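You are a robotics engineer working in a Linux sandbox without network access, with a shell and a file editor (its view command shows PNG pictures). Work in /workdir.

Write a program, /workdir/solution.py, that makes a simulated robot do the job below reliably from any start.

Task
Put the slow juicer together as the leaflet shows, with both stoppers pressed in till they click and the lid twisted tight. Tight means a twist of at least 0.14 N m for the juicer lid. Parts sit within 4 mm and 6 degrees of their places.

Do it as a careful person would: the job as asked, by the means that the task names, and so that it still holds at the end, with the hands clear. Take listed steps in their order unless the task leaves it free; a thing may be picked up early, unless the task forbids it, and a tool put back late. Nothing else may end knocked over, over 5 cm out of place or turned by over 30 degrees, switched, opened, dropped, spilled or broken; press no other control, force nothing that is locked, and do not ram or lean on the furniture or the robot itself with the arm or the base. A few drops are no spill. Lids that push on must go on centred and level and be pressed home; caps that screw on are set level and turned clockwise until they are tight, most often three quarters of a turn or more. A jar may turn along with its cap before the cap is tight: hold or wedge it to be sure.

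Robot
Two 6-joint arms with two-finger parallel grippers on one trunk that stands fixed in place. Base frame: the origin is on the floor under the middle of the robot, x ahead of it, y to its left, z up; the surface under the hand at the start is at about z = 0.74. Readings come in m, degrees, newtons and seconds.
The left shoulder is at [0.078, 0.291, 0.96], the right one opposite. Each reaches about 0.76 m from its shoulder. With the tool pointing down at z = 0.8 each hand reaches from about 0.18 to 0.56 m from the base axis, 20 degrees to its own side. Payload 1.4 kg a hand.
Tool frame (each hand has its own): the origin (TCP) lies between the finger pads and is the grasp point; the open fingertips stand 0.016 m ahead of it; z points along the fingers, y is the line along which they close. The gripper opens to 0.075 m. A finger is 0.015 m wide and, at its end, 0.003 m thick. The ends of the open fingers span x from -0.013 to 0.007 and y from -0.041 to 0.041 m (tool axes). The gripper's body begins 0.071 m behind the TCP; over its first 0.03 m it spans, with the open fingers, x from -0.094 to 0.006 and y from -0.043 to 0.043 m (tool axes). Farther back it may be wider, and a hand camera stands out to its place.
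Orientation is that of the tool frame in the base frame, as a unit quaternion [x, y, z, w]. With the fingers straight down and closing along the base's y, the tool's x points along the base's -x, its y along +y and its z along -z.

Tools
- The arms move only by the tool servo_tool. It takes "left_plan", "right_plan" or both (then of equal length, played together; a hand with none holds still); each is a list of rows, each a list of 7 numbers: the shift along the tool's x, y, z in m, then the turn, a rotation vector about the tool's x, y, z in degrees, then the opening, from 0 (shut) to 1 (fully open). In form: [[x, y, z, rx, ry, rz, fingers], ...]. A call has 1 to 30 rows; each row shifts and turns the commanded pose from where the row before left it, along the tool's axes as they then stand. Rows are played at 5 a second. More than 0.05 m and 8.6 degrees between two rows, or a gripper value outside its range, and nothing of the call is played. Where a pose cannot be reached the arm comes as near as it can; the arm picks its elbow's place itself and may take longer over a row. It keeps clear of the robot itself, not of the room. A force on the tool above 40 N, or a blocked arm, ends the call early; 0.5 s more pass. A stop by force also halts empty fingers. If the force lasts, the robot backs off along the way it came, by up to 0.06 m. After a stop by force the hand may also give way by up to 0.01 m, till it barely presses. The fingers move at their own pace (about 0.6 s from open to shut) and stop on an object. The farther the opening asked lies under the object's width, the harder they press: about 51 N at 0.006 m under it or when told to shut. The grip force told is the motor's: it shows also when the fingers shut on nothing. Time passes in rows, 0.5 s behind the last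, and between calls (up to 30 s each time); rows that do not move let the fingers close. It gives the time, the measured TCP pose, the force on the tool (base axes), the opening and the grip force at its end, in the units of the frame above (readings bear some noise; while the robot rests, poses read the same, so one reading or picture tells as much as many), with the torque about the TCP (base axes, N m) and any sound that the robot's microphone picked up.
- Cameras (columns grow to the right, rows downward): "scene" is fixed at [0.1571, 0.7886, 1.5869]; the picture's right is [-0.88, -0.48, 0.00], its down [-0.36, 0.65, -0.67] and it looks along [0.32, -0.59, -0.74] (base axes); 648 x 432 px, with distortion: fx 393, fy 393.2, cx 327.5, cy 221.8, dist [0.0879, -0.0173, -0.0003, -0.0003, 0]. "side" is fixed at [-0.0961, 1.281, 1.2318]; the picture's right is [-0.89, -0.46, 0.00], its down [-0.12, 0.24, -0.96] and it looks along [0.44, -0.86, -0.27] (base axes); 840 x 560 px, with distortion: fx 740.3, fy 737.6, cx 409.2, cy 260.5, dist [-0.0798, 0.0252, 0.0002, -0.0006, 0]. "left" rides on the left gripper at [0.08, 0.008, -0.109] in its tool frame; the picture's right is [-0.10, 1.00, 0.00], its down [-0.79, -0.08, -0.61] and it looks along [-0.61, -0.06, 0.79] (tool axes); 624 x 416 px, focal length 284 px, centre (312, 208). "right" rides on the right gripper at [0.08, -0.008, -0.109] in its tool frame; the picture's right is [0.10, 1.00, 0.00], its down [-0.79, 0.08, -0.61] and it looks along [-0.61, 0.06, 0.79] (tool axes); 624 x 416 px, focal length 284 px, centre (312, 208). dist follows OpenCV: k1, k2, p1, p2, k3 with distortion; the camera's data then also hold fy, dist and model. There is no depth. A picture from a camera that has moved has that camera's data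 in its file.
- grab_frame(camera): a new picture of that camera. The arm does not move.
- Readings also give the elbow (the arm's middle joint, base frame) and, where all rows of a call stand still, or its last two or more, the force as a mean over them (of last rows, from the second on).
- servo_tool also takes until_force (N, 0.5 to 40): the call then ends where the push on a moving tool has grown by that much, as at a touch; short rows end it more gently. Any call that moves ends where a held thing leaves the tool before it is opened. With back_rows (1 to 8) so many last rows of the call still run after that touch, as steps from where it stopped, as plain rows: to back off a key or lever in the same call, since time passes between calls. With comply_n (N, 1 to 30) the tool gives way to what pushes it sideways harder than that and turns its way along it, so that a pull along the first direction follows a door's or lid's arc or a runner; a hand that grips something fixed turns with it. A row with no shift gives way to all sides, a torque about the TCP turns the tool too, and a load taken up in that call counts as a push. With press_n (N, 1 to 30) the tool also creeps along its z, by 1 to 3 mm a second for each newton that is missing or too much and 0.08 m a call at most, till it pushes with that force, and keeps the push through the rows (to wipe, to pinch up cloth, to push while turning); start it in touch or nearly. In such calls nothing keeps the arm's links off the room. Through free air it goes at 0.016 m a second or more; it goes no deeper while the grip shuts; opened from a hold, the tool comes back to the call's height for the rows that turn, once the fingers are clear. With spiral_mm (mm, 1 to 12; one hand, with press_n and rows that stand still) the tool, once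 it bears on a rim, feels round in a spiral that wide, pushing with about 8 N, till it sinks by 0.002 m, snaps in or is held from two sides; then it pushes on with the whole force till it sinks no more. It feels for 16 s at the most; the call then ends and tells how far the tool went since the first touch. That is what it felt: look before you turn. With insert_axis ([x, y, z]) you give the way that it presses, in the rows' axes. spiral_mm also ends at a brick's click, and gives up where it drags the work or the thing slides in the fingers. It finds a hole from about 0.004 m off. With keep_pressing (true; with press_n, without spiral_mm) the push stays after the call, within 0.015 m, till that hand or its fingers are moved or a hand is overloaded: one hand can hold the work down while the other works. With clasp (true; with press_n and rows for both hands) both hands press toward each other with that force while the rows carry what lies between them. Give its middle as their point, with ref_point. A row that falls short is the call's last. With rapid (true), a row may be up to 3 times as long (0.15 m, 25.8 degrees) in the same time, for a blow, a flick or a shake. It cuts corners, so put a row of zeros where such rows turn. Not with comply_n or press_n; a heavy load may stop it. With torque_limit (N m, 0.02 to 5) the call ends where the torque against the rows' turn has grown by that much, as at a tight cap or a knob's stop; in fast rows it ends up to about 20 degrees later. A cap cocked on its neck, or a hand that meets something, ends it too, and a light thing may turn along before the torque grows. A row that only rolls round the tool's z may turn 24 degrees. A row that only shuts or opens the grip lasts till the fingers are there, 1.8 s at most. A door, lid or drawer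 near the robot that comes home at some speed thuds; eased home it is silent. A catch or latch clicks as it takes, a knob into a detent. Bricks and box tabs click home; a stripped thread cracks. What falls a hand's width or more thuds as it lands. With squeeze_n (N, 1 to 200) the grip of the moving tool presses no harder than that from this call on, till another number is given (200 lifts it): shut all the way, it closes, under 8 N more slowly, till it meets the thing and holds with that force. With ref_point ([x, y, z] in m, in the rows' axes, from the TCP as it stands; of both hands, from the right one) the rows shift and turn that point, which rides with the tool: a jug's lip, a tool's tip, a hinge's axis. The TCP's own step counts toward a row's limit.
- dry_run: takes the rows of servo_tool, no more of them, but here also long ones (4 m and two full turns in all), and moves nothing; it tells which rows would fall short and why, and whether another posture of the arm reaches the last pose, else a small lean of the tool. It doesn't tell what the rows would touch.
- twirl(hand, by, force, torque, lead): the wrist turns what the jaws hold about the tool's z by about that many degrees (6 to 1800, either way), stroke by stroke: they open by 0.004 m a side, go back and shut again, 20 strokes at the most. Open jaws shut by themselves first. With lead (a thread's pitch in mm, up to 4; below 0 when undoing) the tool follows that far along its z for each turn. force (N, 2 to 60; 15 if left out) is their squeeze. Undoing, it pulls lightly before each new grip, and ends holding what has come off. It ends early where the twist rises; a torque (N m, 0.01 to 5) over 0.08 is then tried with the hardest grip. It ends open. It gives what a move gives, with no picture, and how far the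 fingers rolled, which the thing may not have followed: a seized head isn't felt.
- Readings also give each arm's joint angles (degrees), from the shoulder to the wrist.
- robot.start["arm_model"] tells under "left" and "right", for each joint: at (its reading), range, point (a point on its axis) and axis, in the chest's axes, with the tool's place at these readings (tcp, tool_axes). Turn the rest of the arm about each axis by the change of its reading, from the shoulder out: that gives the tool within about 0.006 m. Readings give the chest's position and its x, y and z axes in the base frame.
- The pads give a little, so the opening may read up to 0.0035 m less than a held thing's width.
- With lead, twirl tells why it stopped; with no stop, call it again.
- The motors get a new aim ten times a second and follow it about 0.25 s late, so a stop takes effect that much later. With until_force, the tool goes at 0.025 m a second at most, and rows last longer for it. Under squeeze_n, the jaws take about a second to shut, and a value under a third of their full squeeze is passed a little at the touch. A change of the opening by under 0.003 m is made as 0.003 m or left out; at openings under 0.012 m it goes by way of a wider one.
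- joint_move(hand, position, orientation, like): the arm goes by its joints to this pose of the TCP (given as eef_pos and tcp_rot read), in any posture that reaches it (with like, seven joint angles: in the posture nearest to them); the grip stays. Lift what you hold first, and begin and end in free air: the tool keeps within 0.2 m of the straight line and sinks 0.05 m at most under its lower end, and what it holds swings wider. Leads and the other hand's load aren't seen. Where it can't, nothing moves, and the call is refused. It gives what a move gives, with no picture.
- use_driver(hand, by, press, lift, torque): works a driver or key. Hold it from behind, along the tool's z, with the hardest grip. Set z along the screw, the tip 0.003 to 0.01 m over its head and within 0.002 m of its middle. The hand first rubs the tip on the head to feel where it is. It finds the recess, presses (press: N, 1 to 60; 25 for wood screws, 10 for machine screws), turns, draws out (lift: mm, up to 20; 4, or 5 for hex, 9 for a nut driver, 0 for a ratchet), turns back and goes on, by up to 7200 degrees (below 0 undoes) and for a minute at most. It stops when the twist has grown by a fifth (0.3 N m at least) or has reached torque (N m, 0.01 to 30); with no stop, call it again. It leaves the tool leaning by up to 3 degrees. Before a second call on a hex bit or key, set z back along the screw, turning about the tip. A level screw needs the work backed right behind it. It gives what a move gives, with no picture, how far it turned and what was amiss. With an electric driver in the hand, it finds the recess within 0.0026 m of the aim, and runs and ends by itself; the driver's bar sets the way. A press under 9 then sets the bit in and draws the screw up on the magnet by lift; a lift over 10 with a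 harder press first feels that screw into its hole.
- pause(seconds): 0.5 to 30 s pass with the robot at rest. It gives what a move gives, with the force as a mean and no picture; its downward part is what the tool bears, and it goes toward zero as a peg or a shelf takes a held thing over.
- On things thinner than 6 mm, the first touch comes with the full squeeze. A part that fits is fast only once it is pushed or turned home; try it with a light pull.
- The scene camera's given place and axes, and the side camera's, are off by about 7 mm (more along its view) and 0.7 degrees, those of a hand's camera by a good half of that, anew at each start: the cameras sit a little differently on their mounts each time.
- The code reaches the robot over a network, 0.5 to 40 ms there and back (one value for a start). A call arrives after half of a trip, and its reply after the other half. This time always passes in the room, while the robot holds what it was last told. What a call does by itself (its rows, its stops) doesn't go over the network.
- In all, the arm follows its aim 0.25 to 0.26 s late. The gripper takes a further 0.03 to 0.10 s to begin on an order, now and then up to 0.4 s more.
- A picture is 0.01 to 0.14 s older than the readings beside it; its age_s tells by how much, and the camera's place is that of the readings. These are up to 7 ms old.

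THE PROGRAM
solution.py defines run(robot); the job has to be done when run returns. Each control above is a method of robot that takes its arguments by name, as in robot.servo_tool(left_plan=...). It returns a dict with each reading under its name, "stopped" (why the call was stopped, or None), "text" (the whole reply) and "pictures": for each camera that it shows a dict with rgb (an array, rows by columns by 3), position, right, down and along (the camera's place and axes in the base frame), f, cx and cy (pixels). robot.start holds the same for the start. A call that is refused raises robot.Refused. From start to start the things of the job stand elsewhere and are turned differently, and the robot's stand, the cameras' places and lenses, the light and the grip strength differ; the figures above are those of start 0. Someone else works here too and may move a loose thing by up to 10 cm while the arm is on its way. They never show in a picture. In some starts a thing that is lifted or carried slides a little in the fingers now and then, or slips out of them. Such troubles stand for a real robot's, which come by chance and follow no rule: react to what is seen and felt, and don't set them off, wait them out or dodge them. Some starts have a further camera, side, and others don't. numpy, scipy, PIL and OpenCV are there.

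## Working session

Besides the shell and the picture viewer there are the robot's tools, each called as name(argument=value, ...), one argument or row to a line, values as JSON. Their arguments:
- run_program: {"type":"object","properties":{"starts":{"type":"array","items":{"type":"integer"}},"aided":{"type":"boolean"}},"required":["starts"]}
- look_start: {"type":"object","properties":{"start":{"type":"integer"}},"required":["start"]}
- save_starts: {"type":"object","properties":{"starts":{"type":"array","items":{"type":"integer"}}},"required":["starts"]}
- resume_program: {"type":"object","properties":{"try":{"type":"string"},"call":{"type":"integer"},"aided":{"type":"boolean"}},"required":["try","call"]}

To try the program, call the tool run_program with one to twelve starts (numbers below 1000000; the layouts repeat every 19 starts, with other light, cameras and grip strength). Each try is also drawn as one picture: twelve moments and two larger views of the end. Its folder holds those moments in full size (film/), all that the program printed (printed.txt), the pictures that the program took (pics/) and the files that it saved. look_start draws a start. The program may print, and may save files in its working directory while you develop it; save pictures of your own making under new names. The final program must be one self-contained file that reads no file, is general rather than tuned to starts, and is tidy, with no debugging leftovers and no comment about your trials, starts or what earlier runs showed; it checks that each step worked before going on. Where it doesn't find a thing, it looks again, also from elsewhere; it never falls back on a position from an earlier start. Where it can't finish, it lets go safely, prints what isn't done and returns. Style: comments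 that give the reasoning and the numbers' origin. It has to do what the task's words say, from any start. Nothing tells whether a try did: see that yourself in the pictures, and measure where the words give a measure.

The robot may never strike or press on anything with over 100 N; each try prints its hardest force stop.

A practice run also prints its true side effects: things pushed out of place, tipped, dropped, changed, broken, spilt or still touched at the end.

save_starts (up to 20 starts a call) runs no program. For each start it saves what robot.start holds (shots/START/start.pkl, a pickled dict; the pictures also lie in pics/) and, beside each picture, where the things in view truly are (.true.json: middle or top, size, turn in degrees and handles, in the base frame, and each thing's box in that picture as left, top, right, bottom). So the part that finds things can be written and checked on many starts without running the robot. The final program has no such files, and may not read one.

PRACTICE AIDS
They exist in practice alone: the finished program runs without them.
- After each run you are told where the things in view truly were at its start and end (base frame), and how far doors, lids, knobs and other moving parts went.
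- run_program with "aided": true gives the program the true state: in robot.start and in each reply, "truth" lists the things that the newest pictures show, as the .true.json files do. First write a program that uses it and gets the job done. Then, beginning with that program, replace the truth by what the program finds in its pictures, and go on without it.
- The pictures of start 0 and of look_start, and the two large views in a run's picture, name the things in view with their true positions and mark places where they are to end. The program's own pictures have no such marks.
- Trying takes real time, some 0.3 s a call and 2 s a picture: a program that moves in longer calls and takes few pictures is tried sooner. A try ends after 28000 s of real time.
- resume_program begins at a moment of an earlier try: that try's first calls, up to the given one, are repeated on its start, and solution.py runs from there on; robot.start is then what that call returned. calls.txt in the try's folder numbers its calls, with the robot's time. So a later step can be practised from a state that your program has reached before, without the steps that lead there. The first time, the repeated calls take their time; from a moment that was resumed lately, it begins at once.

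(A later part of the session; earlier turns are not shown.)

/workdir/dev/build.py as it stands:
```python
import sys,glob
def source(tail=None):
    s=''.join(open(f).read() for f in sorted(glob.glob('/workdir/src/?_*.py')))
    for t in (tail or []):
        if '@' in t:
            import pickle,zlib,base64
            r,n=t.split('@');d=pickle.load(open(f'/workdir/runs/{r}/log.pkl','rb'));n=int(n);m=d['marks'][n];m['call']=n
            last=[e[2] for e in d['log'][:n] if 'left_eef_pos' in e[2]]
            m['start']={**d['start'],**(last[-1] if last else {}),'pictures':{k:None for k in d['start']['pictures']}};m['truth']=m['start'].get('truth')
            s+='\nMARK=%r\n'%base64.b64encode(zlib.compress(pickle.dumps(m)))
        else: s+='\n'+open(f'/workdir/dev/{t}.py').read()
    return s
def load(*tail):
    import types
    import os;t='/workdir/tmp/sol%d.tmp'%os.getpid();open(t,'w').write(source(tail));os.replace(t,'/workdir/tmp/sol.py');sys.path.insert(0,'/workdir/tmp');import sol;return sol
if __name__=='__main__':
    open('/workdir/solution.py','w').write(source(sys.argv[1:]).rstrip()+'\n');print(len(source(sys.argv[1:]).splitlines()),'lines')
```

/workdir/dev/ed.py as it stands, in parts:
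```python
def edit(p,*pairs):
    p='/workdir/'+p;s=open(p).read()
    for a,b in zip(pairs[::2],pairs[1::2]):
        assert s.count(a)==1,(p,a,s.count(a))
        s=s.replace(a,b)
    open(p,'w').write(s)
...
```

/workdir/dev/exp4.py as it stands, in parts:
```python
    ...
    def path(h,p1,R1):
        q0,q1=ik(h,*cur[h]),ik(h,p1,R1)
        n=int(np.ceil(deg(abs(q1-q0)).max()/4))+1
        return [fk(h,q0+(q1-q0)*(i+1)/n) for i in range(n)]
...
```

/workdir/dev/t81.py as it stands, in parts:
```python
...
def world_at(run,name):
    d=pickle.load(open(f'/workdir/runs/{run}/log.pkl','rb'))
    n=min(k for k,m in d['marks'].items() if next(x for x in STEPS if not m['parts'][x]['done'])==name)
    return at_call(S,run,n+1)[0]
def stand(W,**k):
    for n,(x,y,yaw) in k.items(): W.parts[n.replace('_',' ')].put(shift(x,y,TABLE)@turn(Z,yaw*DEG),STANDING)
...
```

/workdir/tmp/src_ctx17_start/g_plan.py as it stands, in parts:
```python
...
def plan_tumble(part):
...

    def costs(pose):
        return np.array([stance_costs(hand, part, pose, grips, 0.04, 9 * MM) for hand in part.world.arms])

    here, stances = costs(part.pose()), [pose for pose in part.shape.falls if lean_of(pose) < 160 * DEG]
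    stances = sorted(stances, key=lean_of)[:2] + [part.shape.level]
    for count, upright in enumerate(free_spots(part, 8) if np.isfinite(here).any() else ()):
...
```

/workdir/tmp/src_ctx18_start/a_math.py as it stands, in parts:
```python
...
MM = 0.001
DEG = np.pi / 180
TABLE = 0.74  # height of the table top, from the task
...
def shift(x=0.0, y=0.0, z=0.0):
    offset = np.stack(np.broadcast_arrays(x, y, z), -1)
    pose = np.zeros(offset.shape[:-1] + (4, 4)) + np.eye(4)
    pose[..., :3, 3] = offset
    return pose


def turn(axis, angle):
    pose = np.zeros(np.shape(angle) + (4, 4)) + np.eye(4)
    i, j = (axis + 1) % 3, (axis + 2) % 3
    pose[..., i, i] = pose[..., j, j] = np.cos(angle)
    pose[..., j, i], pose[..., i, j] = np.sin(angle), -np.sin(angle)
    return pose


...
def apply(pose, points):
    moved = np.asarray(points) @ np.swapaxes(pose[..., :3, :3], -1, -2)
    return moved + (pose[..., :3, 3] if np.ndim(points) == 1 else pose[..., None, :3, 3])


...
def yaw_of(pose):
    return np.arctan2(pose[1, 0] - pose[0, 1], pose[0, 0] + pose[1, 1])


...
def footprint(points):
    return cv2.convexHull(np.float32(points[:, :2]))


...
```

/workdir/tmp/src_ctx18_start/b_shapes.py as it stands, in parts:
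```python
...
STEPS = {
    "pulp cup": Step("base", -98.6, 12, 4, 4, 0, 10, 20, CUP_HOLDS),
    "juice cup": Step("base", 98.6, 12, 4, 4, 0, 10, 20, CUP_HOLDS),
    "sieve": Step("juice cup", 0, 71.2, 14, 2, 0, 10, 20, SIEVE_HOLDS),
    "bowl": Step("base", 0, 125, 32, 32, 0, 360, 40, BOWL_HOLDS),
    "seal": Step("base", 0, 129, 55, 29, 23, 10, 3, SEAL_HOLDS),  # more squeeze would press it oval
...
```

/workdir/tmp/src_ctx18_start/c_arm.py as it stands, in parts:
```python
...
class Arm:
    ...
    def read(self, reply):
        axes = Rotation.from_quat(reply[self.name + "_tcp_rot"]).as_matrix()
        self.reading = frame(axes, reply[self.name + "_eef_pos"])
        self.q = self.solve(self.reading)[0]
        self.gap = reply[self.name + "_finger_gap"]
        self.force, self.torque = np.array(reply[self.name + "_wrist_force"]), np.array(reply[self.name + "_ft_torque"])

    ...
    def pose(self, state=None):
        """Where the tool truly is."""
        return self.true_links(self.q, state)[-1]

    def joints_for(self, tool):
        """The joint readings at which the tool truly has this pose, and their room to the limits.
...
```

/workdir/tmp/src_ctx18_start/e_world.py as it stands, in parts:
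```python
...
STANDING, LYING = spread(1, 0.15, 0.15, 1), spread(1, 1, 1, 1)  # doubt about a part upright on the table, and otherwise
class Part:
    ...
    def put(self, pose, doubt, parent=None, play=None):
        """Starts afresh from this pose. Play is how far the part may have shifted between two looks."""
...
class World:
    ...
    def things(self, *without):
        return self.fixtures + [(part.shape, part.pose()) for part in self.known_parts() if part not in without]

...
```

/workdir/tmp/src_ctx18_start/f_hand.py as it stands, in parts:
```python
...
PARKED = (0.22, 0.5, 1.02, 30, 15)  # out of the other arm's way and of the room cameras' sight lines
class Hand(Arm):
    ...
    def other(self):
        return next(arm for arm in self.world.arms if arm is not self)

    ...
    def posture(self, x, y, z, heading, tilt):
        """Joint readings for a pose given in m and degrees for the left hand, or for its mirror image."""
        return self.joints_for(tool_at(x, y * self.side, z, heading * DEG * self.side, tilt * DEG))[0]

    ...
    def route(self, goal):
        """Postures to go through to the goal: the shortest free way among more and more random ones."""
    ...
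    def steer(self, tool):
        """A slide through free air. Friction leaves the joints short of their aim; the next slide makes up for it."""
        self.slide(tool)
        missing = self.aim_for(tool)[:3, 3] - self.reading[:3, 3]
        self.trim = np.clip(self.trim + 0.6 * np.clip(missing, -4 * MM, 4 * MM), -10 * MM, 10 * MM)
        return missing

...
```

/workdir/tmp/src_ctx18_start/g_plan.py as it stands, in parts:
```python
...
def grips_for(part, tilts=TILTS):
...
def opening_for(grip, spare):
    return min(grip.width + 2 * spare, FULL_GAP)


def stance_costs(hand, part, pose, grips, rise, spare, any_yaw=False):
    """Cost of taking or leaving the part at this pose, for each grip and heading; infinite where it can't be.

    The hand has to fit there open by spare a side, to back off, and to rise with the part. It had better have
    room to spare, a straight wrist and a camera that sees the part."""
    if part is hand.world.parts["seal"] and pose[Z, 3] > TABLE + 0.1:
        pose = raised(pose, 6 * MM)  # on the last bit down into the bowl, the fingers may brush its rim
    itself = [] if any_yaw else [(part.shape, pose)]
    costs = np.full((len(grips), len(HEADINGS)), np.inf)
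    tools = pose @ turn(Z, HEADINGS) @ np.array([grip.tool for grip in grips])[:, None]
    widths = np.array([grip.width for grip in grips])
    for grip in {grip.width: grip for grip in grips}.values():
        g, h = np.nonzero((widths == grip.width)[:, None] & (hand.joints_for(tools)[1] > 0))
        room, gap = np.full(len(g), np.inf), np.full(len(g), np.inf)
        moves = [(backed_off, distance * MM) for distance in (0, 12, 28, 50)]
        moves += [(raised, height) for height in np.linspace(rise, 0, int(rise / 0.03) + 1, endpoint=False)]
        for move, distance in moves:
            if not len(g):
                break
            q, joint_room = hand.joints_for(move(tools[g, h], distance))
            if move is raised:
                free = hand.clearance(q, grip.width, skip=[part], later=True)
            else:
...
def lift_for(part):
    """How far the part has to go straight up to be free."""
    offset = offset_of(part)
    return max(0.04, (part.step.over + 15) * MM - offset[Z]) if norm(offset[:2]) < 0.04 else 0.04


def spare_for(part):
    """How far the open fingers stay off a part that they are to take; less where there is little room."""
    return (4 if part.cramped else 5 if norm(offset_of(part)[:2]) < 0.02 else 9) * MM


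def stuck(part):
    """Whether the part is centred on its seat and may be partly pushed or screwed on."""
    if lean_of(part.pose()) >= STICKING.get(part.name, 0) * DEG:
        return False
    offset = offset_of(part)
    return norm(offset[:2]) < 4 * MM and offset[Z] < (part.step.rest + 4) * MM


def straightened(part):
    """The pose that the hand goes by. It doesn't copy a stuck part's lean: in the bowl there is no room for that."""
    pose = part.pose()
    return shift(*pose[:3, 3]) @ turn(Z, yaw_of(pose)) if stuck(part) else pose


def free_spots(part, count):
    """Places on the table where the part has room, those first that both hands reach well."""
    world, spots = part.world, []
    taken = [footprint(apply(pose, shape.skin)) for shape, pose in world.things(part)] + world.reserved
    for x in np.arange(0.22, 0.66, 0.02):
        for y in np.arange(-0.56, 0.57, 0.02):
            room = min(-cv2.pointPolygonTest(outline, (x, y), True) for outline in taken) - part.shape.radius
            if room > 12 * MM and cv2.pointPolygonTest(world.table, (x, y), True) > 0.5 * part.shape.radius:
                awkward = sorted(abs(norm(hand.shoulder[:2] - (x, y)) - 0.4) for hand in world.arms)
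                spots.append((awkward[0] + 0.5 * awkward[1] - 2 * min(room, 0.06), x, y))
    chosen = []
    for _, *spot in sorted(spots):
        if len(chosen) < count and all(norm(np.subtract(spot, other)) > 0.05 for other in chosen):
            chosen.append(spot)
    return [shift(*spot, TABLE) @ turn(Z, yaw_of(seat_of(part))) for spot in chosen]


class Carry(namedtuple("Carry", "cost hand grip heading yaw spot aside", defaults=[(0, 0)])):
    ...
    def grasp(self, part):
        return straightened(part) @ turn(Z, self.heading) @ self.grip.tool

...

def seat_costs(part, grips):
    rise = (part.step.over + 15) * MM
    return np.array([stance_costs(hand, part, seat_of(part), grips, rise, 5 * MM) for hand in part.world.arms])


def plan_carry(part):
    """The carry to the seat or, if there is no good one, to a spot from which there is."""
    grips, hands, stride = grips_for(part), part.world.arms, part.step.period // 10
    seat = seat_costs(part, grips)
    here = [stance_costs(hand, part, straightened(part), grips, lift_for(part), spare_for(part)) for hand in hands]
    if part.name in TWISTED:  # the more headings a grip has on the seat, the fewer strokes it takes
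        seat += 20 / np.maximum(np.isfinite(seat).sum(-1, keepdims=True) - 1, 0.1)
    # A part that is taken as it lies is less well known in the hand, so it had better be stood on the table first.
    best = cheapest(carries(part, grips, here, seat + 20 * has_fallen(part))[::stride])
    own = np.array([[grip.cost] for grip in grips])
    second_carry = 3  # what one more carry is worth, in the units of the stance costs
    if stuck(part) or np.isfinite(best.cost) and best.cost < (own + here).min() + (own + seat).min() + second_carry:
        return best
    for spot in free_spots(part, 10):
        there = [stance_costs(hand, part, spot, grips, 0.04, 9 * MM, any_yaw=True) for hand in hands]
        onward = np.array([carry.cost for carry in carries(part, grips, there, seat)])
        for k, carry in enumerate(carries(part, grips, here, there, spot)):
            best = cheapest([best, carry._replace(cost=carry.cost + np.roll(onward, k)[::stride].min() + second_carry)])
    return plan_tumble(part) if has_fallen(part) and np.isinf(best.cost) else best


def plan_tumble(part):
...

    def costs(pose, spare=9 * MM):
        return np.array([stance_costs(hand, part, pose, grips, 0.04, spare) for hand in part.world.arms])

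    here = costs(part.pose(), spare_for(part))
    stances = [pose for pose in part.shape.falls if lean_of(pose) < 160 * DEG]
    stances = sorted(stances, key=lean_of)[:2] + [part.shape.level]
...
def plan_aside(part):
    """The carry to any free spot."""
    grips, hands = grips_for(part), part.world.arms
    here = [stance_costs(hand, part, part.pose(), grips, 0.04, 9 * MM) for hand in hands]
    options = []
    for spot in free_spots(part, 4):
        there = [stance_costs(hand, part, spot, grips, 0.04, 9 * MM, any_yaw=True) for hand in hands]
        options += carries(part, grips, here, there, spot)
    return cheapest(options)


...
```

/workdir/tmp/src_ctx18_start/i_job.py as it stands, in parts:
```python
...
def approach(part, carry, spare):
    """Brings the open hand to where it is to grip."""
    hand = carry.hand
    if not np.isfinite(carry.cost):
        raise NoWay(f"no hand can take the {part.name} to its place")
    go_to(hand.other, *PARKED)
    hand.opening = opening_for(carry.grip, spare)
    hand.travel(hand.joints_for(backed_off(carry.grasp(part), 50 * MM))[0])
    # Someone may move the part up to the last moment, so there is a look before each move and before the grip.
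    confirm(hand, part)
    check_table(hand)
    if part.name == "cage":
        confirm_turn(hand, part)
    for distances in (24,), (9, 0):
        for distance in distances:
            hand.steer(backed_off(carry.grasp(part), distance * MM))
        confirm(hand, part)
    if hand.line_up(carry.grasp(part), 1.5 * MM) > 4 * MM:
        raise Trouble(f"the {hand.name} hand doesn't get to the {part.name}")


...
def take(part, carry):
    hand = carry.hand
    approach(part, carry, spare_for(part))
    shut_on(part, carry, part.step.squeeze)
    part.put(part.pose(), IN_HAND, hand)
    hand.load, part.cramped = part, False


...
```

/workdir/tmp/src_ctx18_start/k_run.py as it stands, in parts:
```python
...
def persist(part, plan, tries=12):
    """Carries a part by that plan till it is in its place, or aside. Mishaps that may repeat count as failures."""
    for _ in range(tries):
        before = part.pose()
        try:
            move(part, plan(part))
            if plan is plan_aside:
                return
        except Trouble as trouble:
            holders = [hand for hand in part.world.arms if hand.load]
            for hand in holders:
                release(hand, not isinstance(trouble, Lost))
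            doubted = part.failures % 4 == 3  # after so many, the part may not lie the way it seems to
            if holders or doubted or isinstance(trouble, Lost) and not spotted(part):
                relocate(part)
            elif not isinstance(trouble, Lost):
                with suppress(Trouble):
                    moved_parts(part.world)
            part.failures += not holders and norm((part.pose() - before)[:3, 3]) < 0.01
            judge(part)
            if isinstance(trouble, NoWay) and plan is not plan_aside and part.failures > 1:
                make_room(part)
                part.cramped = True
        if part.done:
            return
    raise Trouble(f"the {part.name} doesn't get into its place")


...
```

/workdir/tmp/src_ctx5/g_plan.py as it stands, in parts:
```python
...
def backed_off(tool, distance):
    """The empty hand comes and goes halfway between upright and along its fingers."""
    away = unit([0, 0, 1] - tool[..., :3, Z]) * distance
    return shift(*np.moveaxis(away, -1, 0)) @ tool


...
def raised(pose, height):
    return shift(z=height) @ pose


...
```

```bash
cd /workdir && cat src/h_look.py; sed -n 1,86p src/e_world.py
```

```text
# ---------------------------------------------------------------------------
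# Looking round.
# ---------------------------------------------------------------------------

# Poses of the left hand (x, y, z, heading, tilt) from which its camera sees its half of the table from several
# sides; the right hand's are their mirror images. All are at the start's height, well over the parts.
SURVEY = [(0.22, 0.18, 1.01, 10, 10), (0.28, 0.12, 1.0, 50, -5), (0.25, 0.34, 1.01, 30, 5),
          (0.3, 0.36, 1.0, -65, 0), (0.24, 0.47, 1.01, -30, 20), (0.4, 0.4, 1.01, -30, 25),
          (0.46, 0.25, 1.03, 10, 25), (0.46, 0.1, 1.05, -20, 28)]
# Bold things are sought first: they calibrate the arms, and what they explain can't mislead the later searches.
SEARCH_ORDER = ["base", "hopper", "screen", "pulp cup", "pusher", "auger", "sieve", "lid", "pulp stopper",
                "juice stopper", "seal", "cage", "bowl", "leaflet", "juice cup"]
SURE = 0.42  # fit quality: the right part gives 0.45 to 0.7, a similar one in its place up to 0.4


def go_to(hand, *pose):
    goal = hand.posture(*pose)
    if hand.length(hand.q, goal) > 0.03:
        hand.travel(goal)


def room_views(world):
    return [world.view(name) for name in world.room_cameras]


def look_round(part, pose, distance, count):
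    """Yields pictures from different sides of where the part may be, taken with an empty hand from about that far."""
    world, target, options = part.world, apply(pose, part.shape.ball()[0]), []
    grids = np.meshgrid(HEADINGS, np.arange(-10, 51, 10) * DEG, distance * np.array([1, 1.3, 1.7]))
    heading, tilt, far = (grid.ravel() for grid in grids)
    tools = tool_at(*target, heading, tilt) @ shift(0.33 * far - 0.044, 0, -far)  # between fingertips and picture's rim
    for hand in world.arms:
        (q, room), eyes = hand.joints_for(tools), (tools @ hand.mount)[:, :3, 3]
        costs = far / distance + abs(tilt - 10 * DEG) + 0.5 * hand.length(hand.q, q)
        costs += 2 * world.hidden(apply(pose, (0, 0, part.shape.height)), eyes, part)
        usable = np.flatnonzero(room > 3 * DEG)
        for i in usable[hand.clearance(q[usable], hand.opening, later=True) > 0.025] if len(usable) else ():
            options.append([costs[i], hand, q[i], unit(eyes[i] - target)])
    for _ in range(count if options else 0):
        _, hand, q, side = min(options, key=lambda option: option[0])
        for option in options:
            option[0] += 3 * np.exp(-norm(option[3] - side) / 0.3) + 0.3 * (option[1] is not hand)
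        try:
            go_to(hand.other, *PARKED)
            hand.travel(q)
        except Trouble:
            continue
        yield world.view(hand.name)


def tour(world):
    """Pictures of the whole table from all cameras."""
    for hand in world.arms:
        hand.opening = 4 * MM  # nearly shut, the fingers hide least
        go_to(hand, *PARKED)
    views = room_views(world)
    for hand in world.arms:
        for pose in SURVEY:
            with suppress(Trouble):
                go_to(hand, *pose)
                views.append(world.view(hand.name))
        go_to(hand, *PARKED)
    return views


def studied(world, views):
    for view in views:
        world.study(view)
        yield view


def tell_way_up(cage, views):
    """The cage fits nearly as well upside down, as its rings differ by 5 mm only. So both ways are tried alike."""
    views = views + list(studied(cage.world, look_round(cage, cage.pose(), 0.17, 2)))
    flipped = cage.pose() @ shift(z=cage.shape.height) @ turn(X, np.pi)
    find(cage, views, [(0, cage.pose()), (0, flipped)], 0)


def seek(part, views, area, fallen=False, guesses=()):
    """Looks again for a part that isn't known: closer at the likeliest places, each time content with less.

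    Shadows and the table's edges can outvote it, so in one round many more places are tried."""
    world, views = part.world, list(views)
    for needed, count in (SURE, 5), (0.37, 40), (0.32, 5):
        for _, pose in likely_poses(part, views, area, fallen)[:1 if needed == SURE else 2]:
            views += studied(world, look_round(part, pose, 0.17, 2))
        if find(part, views, likely_poses(part, views, area, fallen, count) + list(guesses), needed):
            if fallen and part.name == "cage":
                tell_way_up(part, views)
            return
        if area is not WHOLE_TABLE:
            area = WHOLE_TABLE
            views += studied(world, tour(world))
    raise Trouble(f"the {part.name} is nowhere to be seen")


def survey(world):
    for hand in world.arms:
        world.fit_fingers(world.view(hand.name, world.robot.start["pictures"][hand.name]))
    views, parts = tour(world), [world.parts[name] for name in SEARCH_ORDER]
    for part in parts:
        if not find(part, views, likely_poses(part, views, WHOLE_TABLE), SURE) and part is world.base:
            seek(part, views, WHOLE_TABLE)
    for part in parts:
        if part.step and not part.known and not find(part, views, likely_poses(part, views, WHOLE_TABLE), SURE):
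            seek(part, views, WHOLE_TABLE)
    world.table = footprint(np.vstack([apply(part.pose(), part.shape.skin) for part in parts if part.step]))


def around(part):
    return part.pose()[:2, 3] + [[-0.16], [0.16]]  # a part is moved by 10 cm at the most, and few roll farther


def spotted(part):
    """Tries to find a part that may have been moved without moving an arm, as it may be right by a hand."""
    world, missed, part.known = part.world, part.missed, False
    views = room_views(world) + [world.view(hand.name) for hand in world.arms]
    found = find(part, views, likely_poses(part, views, around(part)) + [(0.5, part.pose())], SURE)
    part.known, part.missed = True, 0 if found else missed
    return found


def relocate(part):
    """Looks all round for a part that has been moved or dropped. Both hands have to be empty."""
    world, last, part.known = part.world, part.pose(), False
    for hand in world.arms:
        with suppress(Trouble):
            hand.back_off(TABLE + 0.15 - hand.pose()[Z, 3])
    # It may have stayed where it was, or have fallen or sunk onto its seat.
    over_seat, guesses = part.step and norm(offset_of(part)[:2]) < 0.03, [(0.5, last)]
    if part.step:
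        guesses += [(0.5, seat_of(part))] + [(0.5, raised(last, -offset_of(part)[Z]))] * bool(over_seat)
    views = list(studied(world, look_round(part, last if over_seat else shift(*last[:2, 3], TABLE), 0.22, 4)))
    seek(part, views + room_views(world), around(part), part.step is not None, guesses)


def moved_parts(world):
    """Finds anew what the room cameras miss on the table. Returns the parts that have gone elsewhere."""
    for view in room_views(world):
        world.study(view)
    moved = []
    for part in world.known_parts():
        if part.missed and part.parent is None:
            before, empty_handed = part.pose(), not any(hand.load for hand in world.arms)
            if not spotted(part) and part.missed > 2 and empty_handed and not part.hard_to_see:
                relocate(part)
                part.hard_to_see = norm((part.pose() - before)[:3, 3]) < 0.01
                raise Trouble(f"the {part.name} had to be looked for")
            moved += [part] * bool(norm((part.pose() - before)[:3, 3]) > 0.01)
    return moved


def check_table(hand):
    """Someone may move a loose thing while an arm is on its way. If it is the base or near the hand, plans are off."""
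    for part in moved_parts(hand.world):
        if part is hand.world.base or norm((part.pose() - hand.pose())[:2, 3]) < 0.15 + part.shape.radius:
            raise Trouble(f"the {part.name} has been moved")

# ---------------------------------------------------------------------------
# What is known: one Kalman filter over the errors of arms and cameras and the poses of all parts.
# ---------------------------------------------------------------------------

STANDING, LYING = spread(1, 0.15, 0.15, 1), spread(1, 1, 1, 1)  # doubt about a part upright on the table, and otherwise


class Part:
    """A thing whose pose is reckoned from the table, from the hand that holds it, or from the base."""

    def __init__(self, world, name):
        self.world, self.name = world, name
        self.shape = SHAPES["stopper" if "stopper" in name else name]
        self.state = world.enlarge(np.zeros(6), STANDING)
        self.known, self.parent, self.rest, self.play = False, None, np.eye(4), STANDING
        self.failures, self.turned, self.done = 0, 0.0, False
        self.cramped = False  # no grip has fitted where it lies
        self.missed = 0  # pictures in a row that should have shown it and didn't
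        self.hard_to_see = name == "leaflet"  # then such misses aren't worth a search
        self.step = STEPS.get(name)

    def pose(self, state=None):
        own = self.rest @ nudge((self.world.state if state is None else state)[..., self.state])
        return own if self.parent is None else self.parent.pose(state) @ own

    def squash(self):
        """The rubber seal goes oval between the fingers. Taken for round, it would seem 2 mm farther off."""
        if self.name != "seal" or self.parent not in self.world.arms:
            return np.eye(3)
        closing, width = (inv(self.pose()) @ self.parent.pose())[:3, Y], self.parent.gap + 0.4 * MM  # the pads give
        return np.eye(3) - (1 - width / (2 * self.shape.radius)) * np.outer(closing, closing)

    def put(self, pose, doubt, parent=None, play=None):
        """Starts afresh from this pose. Play is how far the part may have shifted between two looks."""
        self.known, self.parent, self.missed = True, parent, 0
        self.rest = pose if parent is None else inv(parent.pose()) @ pose
        self.play = doubt if play is None else play
        self.world.forget(self.state, 0, doubt)
        self.world.state[self.state] = 0


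class World:
    # The share of a shape's edges that a picture has to confirm, and what it may where the thing isn't.
    GOOD, GOOD_IN_SHADE, BARE = 0.33, 0.52, 0.22

    def __init__(self, robot):
        self.robot, self.state, self.covariance = robot, np.zeros(0), np.zeros((0, 0))
        self.arms = [Hand(self, "left"), Hand(self, "right")]
        self.room_cameras = {name: self.enlarge(np.zeros(6), spread(7, 12, 0.7, 0.7))
                             for name in ("scene", "side") if name in robot.start["pictures"]}
        self.parts = {name: Part(self, name) for name in ["base", "leaflet", *STEPS]}
        self.base = self.parts["base"]
        self.fixtures = [(SHAPES["stand"], shift(z=TABLE))]
        self.table = None  # an outline within which there surely is table
        self.reserved = []  # outlines on the table that have to stay free
        self.clicks = 0

    def enlarge(self, mean, doubt):
        start = len(self.state)
        self.state = np.r_[self.state, mean]
        self.covariance = np.pad(self.covariance, (0, len(mean)))
        self.covariance[start:, start:] = np.diag(doubt ** 2)
        return np.arange(start, len(self.state))

    def forget(self, indices, keep, doubt):
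        """Scales what is known about these states and adds new doubt."""
        self.covariance[indices] *= keep
        self.covariance[:, indices] *= keep
        self.covariance[indices, indices] += doubt ** 2

    def shake(self):
        """Work on the juicer shifts the parts in it, which have a millimetre or two of play."""
        for part in self.parts.values():
            self.forget(part.state, 1, part.done * spread(0.8, 0, 0, 0.8))

    def follow(self, arm, q):
        """An arm's local error fades as its joints move; 10 degrees is a guess at how fast."""
        keep, local = np.exp(-norm(q - arm.q_seen) / (10 * DEG)), arm.state[Arm.LOCAL]
        self.state[local] *= keep
        self.forget(local, keep, Arm.SPREAD[Arm.LOCAL] * np.sqrt(1 - keep ** 2))
        arm.q_seen = q

    def known_parts(self):
        return [part for part in self.parts.values() if part.known]
```

```bash
cd /workdir && python3 - <<'EOF'
import sys;sys.path.insert(0,'dev')
from ed import *
edit('src/g_plan.py',
'def stance_costs(hand, part, pose, grips, rise, spare, any_yaw=False):','def stance_costs(hand, part, pose, grips, rise, spare, any_yaw=False, way=backed_off):',
'moves = [(backed_off, distance * MM) for distance in (0, 12, 28, 50)]','moves = [(way, distance * MM) for distance in (0, 12, 28, 50)]')
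EOF
cat > dev/t103.py <<'EOF'
exec(open('/workdir/dev/t81.py').read().split("if __name__")[0])
import glob
runs={}
for f in sorted(glob.glob('/workdir/runs/*/log.pkl')):
    r=f.split('/')[-2]
    if int(r[:3])<50: continue
    d=pickle.load(open(f,'rb'))
    ms=d['marks']
    names={next((x for x in STEPS if not m['parts'][x]['done']),None) for m in ms.values()}
    if set(STEPS)<=names: runs[int(r.split('start')[1])%19]=r
print(runs)
pickle.dump(runs,open('/workdir/tmp/full_runs.pkl','wb'))
EOF
time python3 dev/t103.py; cat dev/replay.py
```

```text
{13: '068_start203', 3: '071_start231', 4: '069_start213', 5: '069_start214', 6: '082_start272', 7: '082_start273', 8: '082_start274', 10: '082_start276', 11: '082_start277', 12: '067_start202', 14: '067_start204', 16: '067_start206', 15: '071_start224', 17: '068_start207', 18: '068_start208', 0: '068_start209', 1: '069_start210', 2: '069_start211', 9: '082_start275'}
import sys,pickle,glob,cv2,numpy as np
sys.path.insert(0,'/workdir/dev');sys.path.insert(0,'/workdir')
class Fake:
    def __init__(s,start): s.start=start
def survey(S,start):
    """world + views from a recorded survey"""
    d=pickle.load(open(glob.glob(f'/workdir/runs/01[78]_start{start}/log.pkl')[0],'rb'))
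    W=S.World(Fake(d['start']));views=[];truth={}
    for h in W.arms:
        W.fit_fingers(W.view(h.name,d['start']['pictures'][h.name]))
    for t in d['start']['truth']: truth[(t['name'],tuple(t['centre']))]=t
    for n,k,r in d['log']:
        if 'left_eef_pos' in r:
            for h in W.arms: h.read(r)
        for t in r.get('truth') or []: truth[(t['name'],tuple(t['centre']))]=t
        for c,p in r['pictures'].items():
            p=dict(p,rgb=cv2.imdecode(p['rgb'],1));v=W.view(c,p);v.rgb=p['rgb'];views.append(v)
    return W,views,list(truth.values())
class Replay:
    """plays a recorded try back from a mark, whatever the program asks"""
    def __init__(s,d,n): s.d=d;s.n=n;s.start=d['start']
    def __getattr__(s,name):
        def call(**k):
            nm,kk,r=s.d['log'][s.n];s.n+=1
            assert nm==name,(s.n,nm,name)
            return dict(r,pictures={c:dict(p,rgb=cv2.imdecode(p['rgb'],1)) for c,p in r['pictures'].items()})
        return call
def at_call(S,run,call):
    """the world at the last mark before this call, with the arms read at the call; and that call's view"""
    d=pickle.load(open(f'/workdir/runs/{run}/log.pkl','rb'));n=max(k for k in d['marks'] if k<call);m=d['marks'][n]
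    W=S.World(Fake(d['start']));W.table=m['table'];W.state=m['state'];W.covariance=m['cov'];by={**W.parts,**{a.name:a for a in W.arms},None:None}
    for k,x in m['parts'].items(): vars(W.parts[k]).update(x,parent=by[x['parent']])
    for a in W.arms: x=m['arms'][a.name];vars(a).update(x,load=by[x['load']])
    last=[e[2] for e in d['log'][:call] if 'left_eef_pos' in e[2]][-1]
    for a in W.arms: a.read(last)
    v=None
    for c,p in d['log'][call-1][2]['pictures'].items():
        p=dict(p,rgb=cv2.imdecode(p['rgb'],1));v=W.view(c,p);v.rgb=p['rgb']
    return W,v,d
def replay_from(S,run,call):
    """the world at the mark before this call, wired to the recorded replies"""
    d=pickle.load(open(f'/workdir/runs/{run}/log.pkl','rb'));n=max(k for k in d['marks'] if k<call);m=d['marks'][n]
    R=Replay(d,n);R.Refused=KeyError;W=S.World(R);W.table=m['table'];W.state=m['state'];W.covariance=m['cov'];by={**W.parts,**{a.name:a for a in W.arms},None:None}
    for k,x in m['parts'].items(): vars(W.parts[k]).update(x,parent=by[x['parent']])
    last=[e[2] for e in d['log'][:n] if 'left_eef_pos' in e[2]][-1]
    for a in W.arms: x=m['arms'][a.name];vars(a).update(x,load=by[x['load']]);a.read(last)
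    return W,R,next(W.parts[k] for k in S.STEPS if not W.parts[k].done)
class Loose(Replay):
    """like Replay, but the number of plain moves between two pictures or finger orders may differ"""
    def __getattr__(s,name):
        kind=lambda n,k:'pic' if n!='servo_tool' else 'fingers' if len(k.get('left_plan') or k['right_plan'])==1 else 'move'
        def call(**k):
            log=s.d['log'];want=kind(name,k)
            while kind(*log[s.n][:2])!=want and (want=='pic' or want=='fingers' and kind(*log[s.n][:2])=='move'): s.n+=1
            if kind(*log[s.n][:2])==want: s.n+=1
            last=next(e[2] for e in log[s.n-1::-1] if 'left_eef_pos' in e[2])
            for a in s.W.arms: a.read(last)
            if want!='pic': return last
            r=log[s.n-1][2];assert k['camera'] in r['pictures']
            return dict(r,pictures={c:dict(p,rgb=cv2.imdecode(p['rgb'],1)) for c,p in r['pictures'].items()})
        return call
real	0m14.913s
user	0m2.664s
sys	0m2.144s
```

```bash
cd /workdir && cat > dev/t104.py <<'EOF'
exec(open('/workdir/dev/t81.py').read().split("if __name__")[0])
runs=pickle.load(open('/workdir/tmp/full_runs.pkl','rb'))
k=int(sys.argv[1]);rng=np.random.default_rng(k);out=[]
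def ok(p,spare,way,fails):
    for f in fails:
        p.failures=f;grips=grips_for(p)
        if any(np.isfinite(stance_costs(h,p,p.pose(),grips,.04,spare,way=way)).any() for h in p.world.arms): return True
    return False
n=0
for lay,run in sorted(runs.items())[k::2]:
    for name in list(STEPS)[1:]:
        W=world_at(run,name);p=W.parts[name];P=p.pose()
        outl=[footprint(apply(pose,shape.skin)) for shape,pose in W.things(p)]
        got=0
        for _ in range(30):
            a,d=rng.uniform(0,2*np.pi),rng.uniform(.05,.1)
            x,y=P[0,3]+d*np.cos(a),P[1,3]+d*np.sin(a)
            if min(-cv2.pointPolygonTest(o,(x,y),True) for o in outl)-p.shape.radius<.02 or x<.26: continue
            p.put(shift(x,y,TABLE)@turn(Z,yaw_of(P)),STANDING);got+=1;n+=1
            if not ok(p,.009,backed_off,[0,1]):
                r=[ok(p,.004,backed_off,[2,3,4]),ok(p,.004,raised,[2,3,4])]
                for o in W.parts.values(): o._k=o.known
                th=W.things;W.things=lambda *w:W.fixtures
                r.append(ok(p,.004,backed_off,[0,2,3]));W.things=th
                print(run,name,round(x,3),round(y,3),'dist %.3f'%min(norm(h.shoulder[:2]-(x,y)) for h in W.arms),'cramped/straight/bare',r,flush=True)
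            if got==3: break
print(n)
EOF
export OMP_NUM_THREADS=1 OPENBLAS_NUM_THREADS=1; time (python3 dev/t104.py 0 > tmp/mc0.txt 2>&1 & python3 dev/t104.py 1 > tmp/mc1.txt 2>&1; wait); cat tmp/mc0.txt tmp/mc1.txt
```

```text
355
068_start203 bowl 0.821 0.307 dist 0.761 cramped/straight/bare [False, False, False]
323
real	2m15.128s
user	4m15.398s
sys	0m5.699s
```

```bash
cd /workdir && python3 - <<'EOF'
import sys;sys.path.insert(0,'dev')
from ed import *
edit('src/e_world.py','self.cramped = False  # no grip has fitted where it lies','self.cramped = 0  # how often no grip has fitted where it lies')
edit('src/k_run.py','part.cramped = True','part.cramped += 1')
edit('src/i_job.py','hand.load, part.cramped = part, False','hand.load, part.cramped = part, 0',
'''    hand = carry.hand
    if not np.isfinite(carry.cost):''','''    hand, way = carry.hand, way_to(part)
    if not np.isfinite(carry.cost):''',
'hand.joints_for(backed_off(carry.grasp(part), 50 * MM))','hand.joints_for(way(carry.grasp(part), 50 * MM))',
'hand.steer(backed_off(carry.grasp(part), distance * MM))','hand.steer(way(carry.grasp(part), distance * MM))')
edit('src/g_plan.py',
'''def stuck(part):''','''def way_to(part):
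    """Close behind something tall the hand can't come at a slant. So in turn it also tries straight from above."""
    return raised if part.cramped % 2 else backed_off


def stuck(part):''',
'''def seat_costs(part, grips):''','''def take_costs(part, grips):
    pose, rise, spare = straightened(part), lift_for(part), spare_for(part)
    return np.array([stance_costs(hand, part, pose, grips, rise, spare, way=way_to(part)) for hand in part.world.arms])


def seat_costs(part, grips):''',
'''    seat = seat_costs(part, grips)
    here = [stance_costs(hand, part, straightened(part), grips, lift_for(part), spare_for(part)) for hand in hands]
''','''    here, seat = take_costs(part, grips), seat_costs(part, grips)
''',
'''    def costs(pose, spare=9 * MM):
        return np.array([stance_costs(hand, part, pose, grips, 0.04, spare) for hand in part.world.arms])

    here = costs(part.pose(), spare_for(part))
''','''    def costs(pose, spare=9 * MM, way=backed_off):
        return np.array([stance_costs(hand, part, pose, grips, 0.04, spare, way=way) for hand in part.world.arms])

    here = costs(part.pose(), spare_for(part), way_to(part))
''',
'''    taken = [footprint(apply(pose, shape.skin)) for shape, pose in world.things(part)] + world.reserved''',
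'''    outlines = [footprint(apply(pose, shape.skin)) for shape, pose in world.things(part)] + world.reserved''',
'for outline in taken)','for outline in outlines)')
EOF
cat > dev/t100.py <<'EOF'
exec(open('/workdir/dev/t81.py').read().split("if __name__")[0])
for f,c in (2,1),(3,2),(4,3),(6,5):
    W=world_at('068_start203','seal')
    stand(W,base=(0.546,0.007,-75),seal=(0.693,-0.05,0))
    p=W.parts['seal'];p.failures=f;p.cramped=c
    cc=plan_carry(p);print(f,c,cc.cost,cc.heading/DEG,cc.spot is None)
    if np.isfinite(cc.cost):
        h=cc.hand;h.opening=opening_for(cc.grip,.004);h.gap=h.opening;h.other.q=h.other.posture(*PARKED);t0=time.time()
        try: print(len(h.route(h.joints_for(raised(cc.grasp(p),.05))[0])),time.time()-t0)
        except NoWay as e: print(e,time.time()-t0)
EOF
python3 dev/t100.py; grep -n "plan_aside" src/*.py
```

```text
2 1 14.105287974025176 40.0 False
2 0.03729844093322754
3 2 inf 0.0 True
4 3 14.361039900467592 40.0 False
2 0.037702322006225586
6 5 13.842348818907304 40.0 False
1 0.015772342681884766
src/g_plan.py:225:def plan_aside(part):
src/j_base.py:106:                persist(part, plan_aside)
src/k_run.py:70:            persist(min(gaps, key=gaps.get), plan_aside, 2)
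src/k_run.py:79:            if plan is plan_aside:
src/k_run.py:93:            if isinstance(trouble, NoWay) and plan is not plan_aside and part.failures > 1:
```

```bash
cd /workdir && python3 - <<'EOF'
import sys;sys.path.insert(0,'dev')
from ed import *
edit('src/g_plan.py',
'''    def costs(pose, spare=9 * MM, way=backed_off):
        return np.array([stance_costs(hand, part, pose, grips, 0.04, spare, way=way) for hand in part.world.arms])

    here = costs(part.pose(), spare_for(part), way_to(part))
''','''    def costs(pose):
        return np.array([stance_costs(hand, part, pose, grips, 0.04, 9 * MM) for hand in part.world.arms])

    here = take_costs(part, grips)
''',
'''    here = [stance_costs(hand, part, part.pose(), grips, 0.04, 9 * MM) for hand in hands]
    options = []
''','''    here, options = take_costs(part, grips), []
''')
EOF
python3 dev/build.py && awk 'length>120' solution.py | wc -l && diff tmp/final_d.py solution.py; python3 -m pyflakes solution.py 2>&1 | head; python3 dev/t100.py
```

```text
2334 lines
0
785c785
<         self.cramped = False  # no grip has fitted where it lies
---
>         self.cramped = 0  # how often no grip has fitted where it lies
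1479c1479
< def stance_costs(hand, part, pose, grips, rise, spare, any_yaw=False):
---
> def stance_costs(hand, part, pose, grips, rise, spare, any_yaw=False, way=backed_off):
1493c1493
<         moves = [(backed_off, distance * MM) for distance in (0, 12, 28, 50)]
---
>         moves = [(way, distance * MM) for distance in (0, 12, 28, 50)]
1538a1539,1543
> def way_to(part):
>     """Close behind something tall the hand can't come at a slant. So in turn it also tries straight from above."""
>     return raised if part.cramped % 2 else backed_off
> 
> 
1556c1561
<     taken = [footprint(apply(pose, shape.skin)) for shape, pose in world.things(part)] + world.reserved
---
>     outlines = [footprint(apply(pose, shape.skin)) for shape, pose in world.things(part)] + world.reserved
1559c1564
<             room = min(-cv2.pointPolygonTest(outline, (x, y), True) for outline in taken) - part.shape.radius
---
>             room = min(-cv2.pointPolygonTest(outline, (x, y), True) for outline in outlines) - part.shape.radius
1602a1608,1612
> def take_costs(part, grips):
>     pose, rise, spare = straightened(part), lift_for(part), spare_for(part)
>     return np.array([stance_costs(hand, part, pose, grips, rise, spare, way=way_to(part)) for hand in part.world.arms])
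> 
> 
1611,1612c1621
<     seat = seat_costs(part, grips)
<     here = [stance_costs(hand, part, straightened(part), grips, lift_for(part), spare_for(part)) for hand in hands]
---
>     here, seat = take_costs(part, grips), seat_costs(part, grips)
1633,1634c1642,1643
<     def costs(pose, spare=9 * MM):
<         return np.array([stance_costs(hand, part, pose, grips, 0.04, spare) for hand in part.world.arms])
---
>     def costs(pose):
>         return np.array([stance_costs(hand, part, pose, grips, 0.04, 9 * MM) for hand in part.world.arms])
1636c1645
<     here = costs(part.pose(), spare_for(part))
---
>     here = take_costs(part, grips)
1658,1659c1667
<     here = [stance_costs(hand, part, part.pose(), grips, 0.04, 9 * MM) for hand in hands]
<     options = []
---
>     here, options = take_costs(part, grips), []
1877c1885
<     hand = carry.hand
---
>     hand, way = carry.hand, way_to(part)
1882c1890
<     hand.travel(hand.joints_for(backed_off(carry.grasp(part), 50 * MM))[0])
---
>     hand.travel(hand.joints_for(way(carry.grasp(part), 50 * MM))[0])
1890c1898
<             hand.steer(backed_off(carry.grasp(part), distance * MM))
---
>             hand.steer(way(carry.grasp(part), distance * MM))
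1912c1920
<     hand.load, part.cramped = part, False
---
>     hand.load, part.cramped = part, 0
2304c2312
<                 part.cramped = True
---
>                 part.cramped += 1
python3.13: No module named pyflakes
2 1 14.105287974025176 40.0 False
2 0.04136085510253906
3 2 inf 0.0 True
4 3 14.361039900467592 40.0 False
2 0.03636980056762695
6 5 13.842348818907304 40.0 False
1 0.014815568923950195
```

View /workdir/runs/085_start282/film.png

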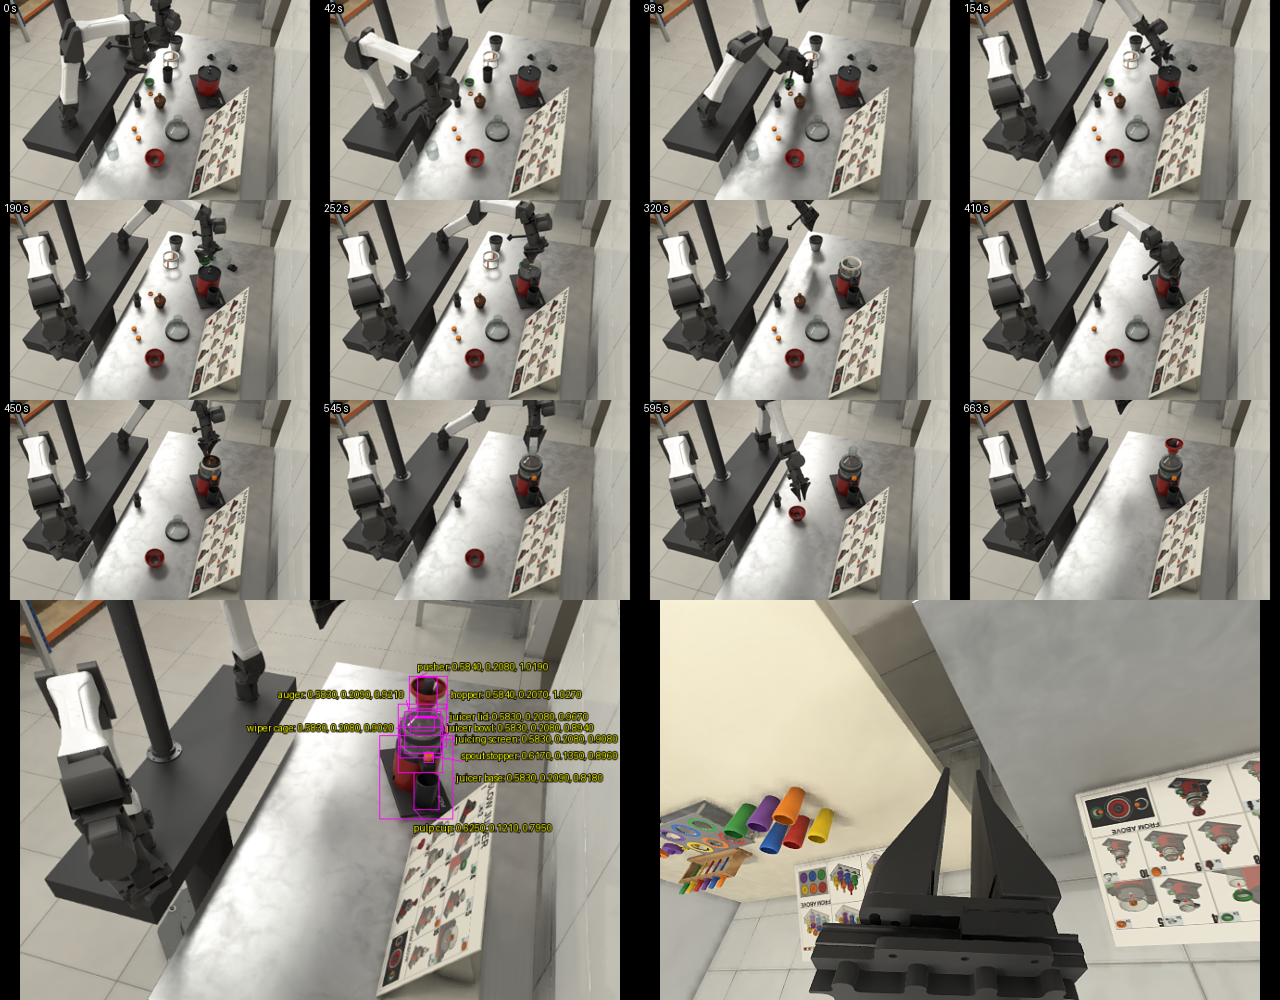

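run_program(
  starts=[279,284],
)

```text
start 279: the program ran to its end; ended at 811 s after 633 calls; force stops 0; side effects: none; picture: runs/086_start279/film.png
truly, at the start (base frame, m): juicer base middle [0.57, -0.01, 0.818], turned -90.0 degrees; juice cup middle [0.473, -0.426, 0.783], turned -97.0 degrees; pulp cup middle [0.355, 0.111, 0.783], turned -87.0 degrees; cup sieve middle [0.427, -0.126, 0.752], turned -100.0 degrees; juicer bowl middle [0.807, 0.211, 0.769], turned 78.0 degrees; shaft seal middle [0.684, -0.133, 0.744], turned -140.0 degrees; wiper cage middle [0.482, 0.232, 0.773], turned 115.0 degrees; juicing screen middle [0.406, 0.391, 0.779], turned 70.0 degrees; auger middle [0.354, -0.284, 0.784], turned -87.0 degrees; hopper middle [0.63, -0.432, 0.762], turned 108.0 degrees; pusher middle [0.387, -0.418, 0.788], turned -179.0 degrees; spout stopper middle [0.336, -0.122, 0.75], turned -151.0 degrees; spout stopper middle [0.359, 0.018, 0.75], turned 104.0 degrees; juicer lid middle [0.527, -0.26, 0.792], turned -170.0 degrees
truly, at the end (base frame, m): juicer base middle [0.545, 0.007, 0.818], turned -75.0 degrees; juice cup middle [0.57, -0.088, 0.795], turned -2.0 degrees; pulp cup middle [0.52, 0.1, 0.795], turned -102.0 degrees; cup sieve middle [0.57, -0.088, 0.836], turned -64.0 degrees; juicer bowl middle [0.545, 0.007, 0.894], turned -76.0 degrees; wiper cage middle [0.544, 0.007, 0.902], turned 103.0 degrees; juicing screen middle [0.544, 0.007, 0.908], turned 21.0 degrees; auger middle [0.545, 0.007, 0.922], turned -72.0 degrees; hopper middle [0.546, 0.007, 1.027], turned 159.0 degrees; pusher middle [0.546, 0.006, 1.019], turned -156.0 degrees; spout stopper middle [0.526, 0.085, 0.896], turned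 -147.0 degrees; spout stopper middle [0.564, -0.071, 0.896], turned 118.0 degrees; juicer lid middle [0.545, 0.007, 0.967], turned 33.0 degrees

start 284: the program ran to its end; ended at 662 s after 525 calls; force stops 0; side effects: none; picture: runs/086_start284/film.png
truly, at the start (base frame, m): juicer base middle [0.512, 0.089, 0.818], turned -84.0 degrees; juice cup middle [0.249, -0.386, 0.783], turned 127.0 degrees; pulp cup middle [0.267, 0.166, 0.783], turned -101.0 degrees; cup sieve middle [0.234, -0.077, 0.752], turned 87.0 degrees; juicer bowl middle [0.494, 0.364, 0.769], turned 58.0 degrees; shaft seal middle [0.324, -0.345, 0.744], turned 54.0 degrees; wiper cage middle [0.306, 0.292, 0.773], turned 135.0 degrees; juicing screen middle [0.321, 0.055, 0.779], turned 177.0 degrees; auger middle [0.354, -0.057, 0.784], turned -173.0 degrees; hopper middle [0.475, -0.418, 0.762], turned 153.0 degrees; pusher middle [0.35, -0.167, 0.788], turned 102.0 degrees; spout stopper middle [0.41, -0.122, 0.75], turned 14.0 degrees; spout stopper middle [0.221, -0.213, 0.75], turned -45.0 degrees; juicer lid middle [0.474, -0.244, 0.792], turned -89.0 degrees; juicer leaflet middle [0.718, -0.155, 0.873], turned -89.0 degrees
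truly, at the end (base frame, m): juicer base middle [0.512, 0.089, 0.818], turned -84.0 degrees; juice cup middle [0.522, -0.007, 0.795], turned -67.0 degrees; pulp cup middle [0.501, 0.188, 0.795], turned -124.0 degrees; cup sieve middle [0.522, -0.007, 0.836], turned 14.0 degrees; juicer bowl middle [0.512, 0.09, 0.894], turned -85.0 degrees; wiper cage middle [0.512, 0.09, 0.902], turned 95.0 degrees; juicing screen middle [0.512, 0.09, 0.908], turned -176.0 degrees; auger middle [0.512, 0.089, 0.921], turned -146.0 degrees; hopper middle [0.512, 0.091, 1.027], turned -145.0 degrees; pusher middle [0.513, 0.09, 1.019], turned 138.0 degrees; spout stopper middle [0.505, 0.17, 0.896], turned 9.0 degrees; spout stopper middle [0.519, 0.011, 0.896], turned 110.0 degrees; juicer lid middle [0.512, 0.09, 0.967], turned 115.0 degrees
```

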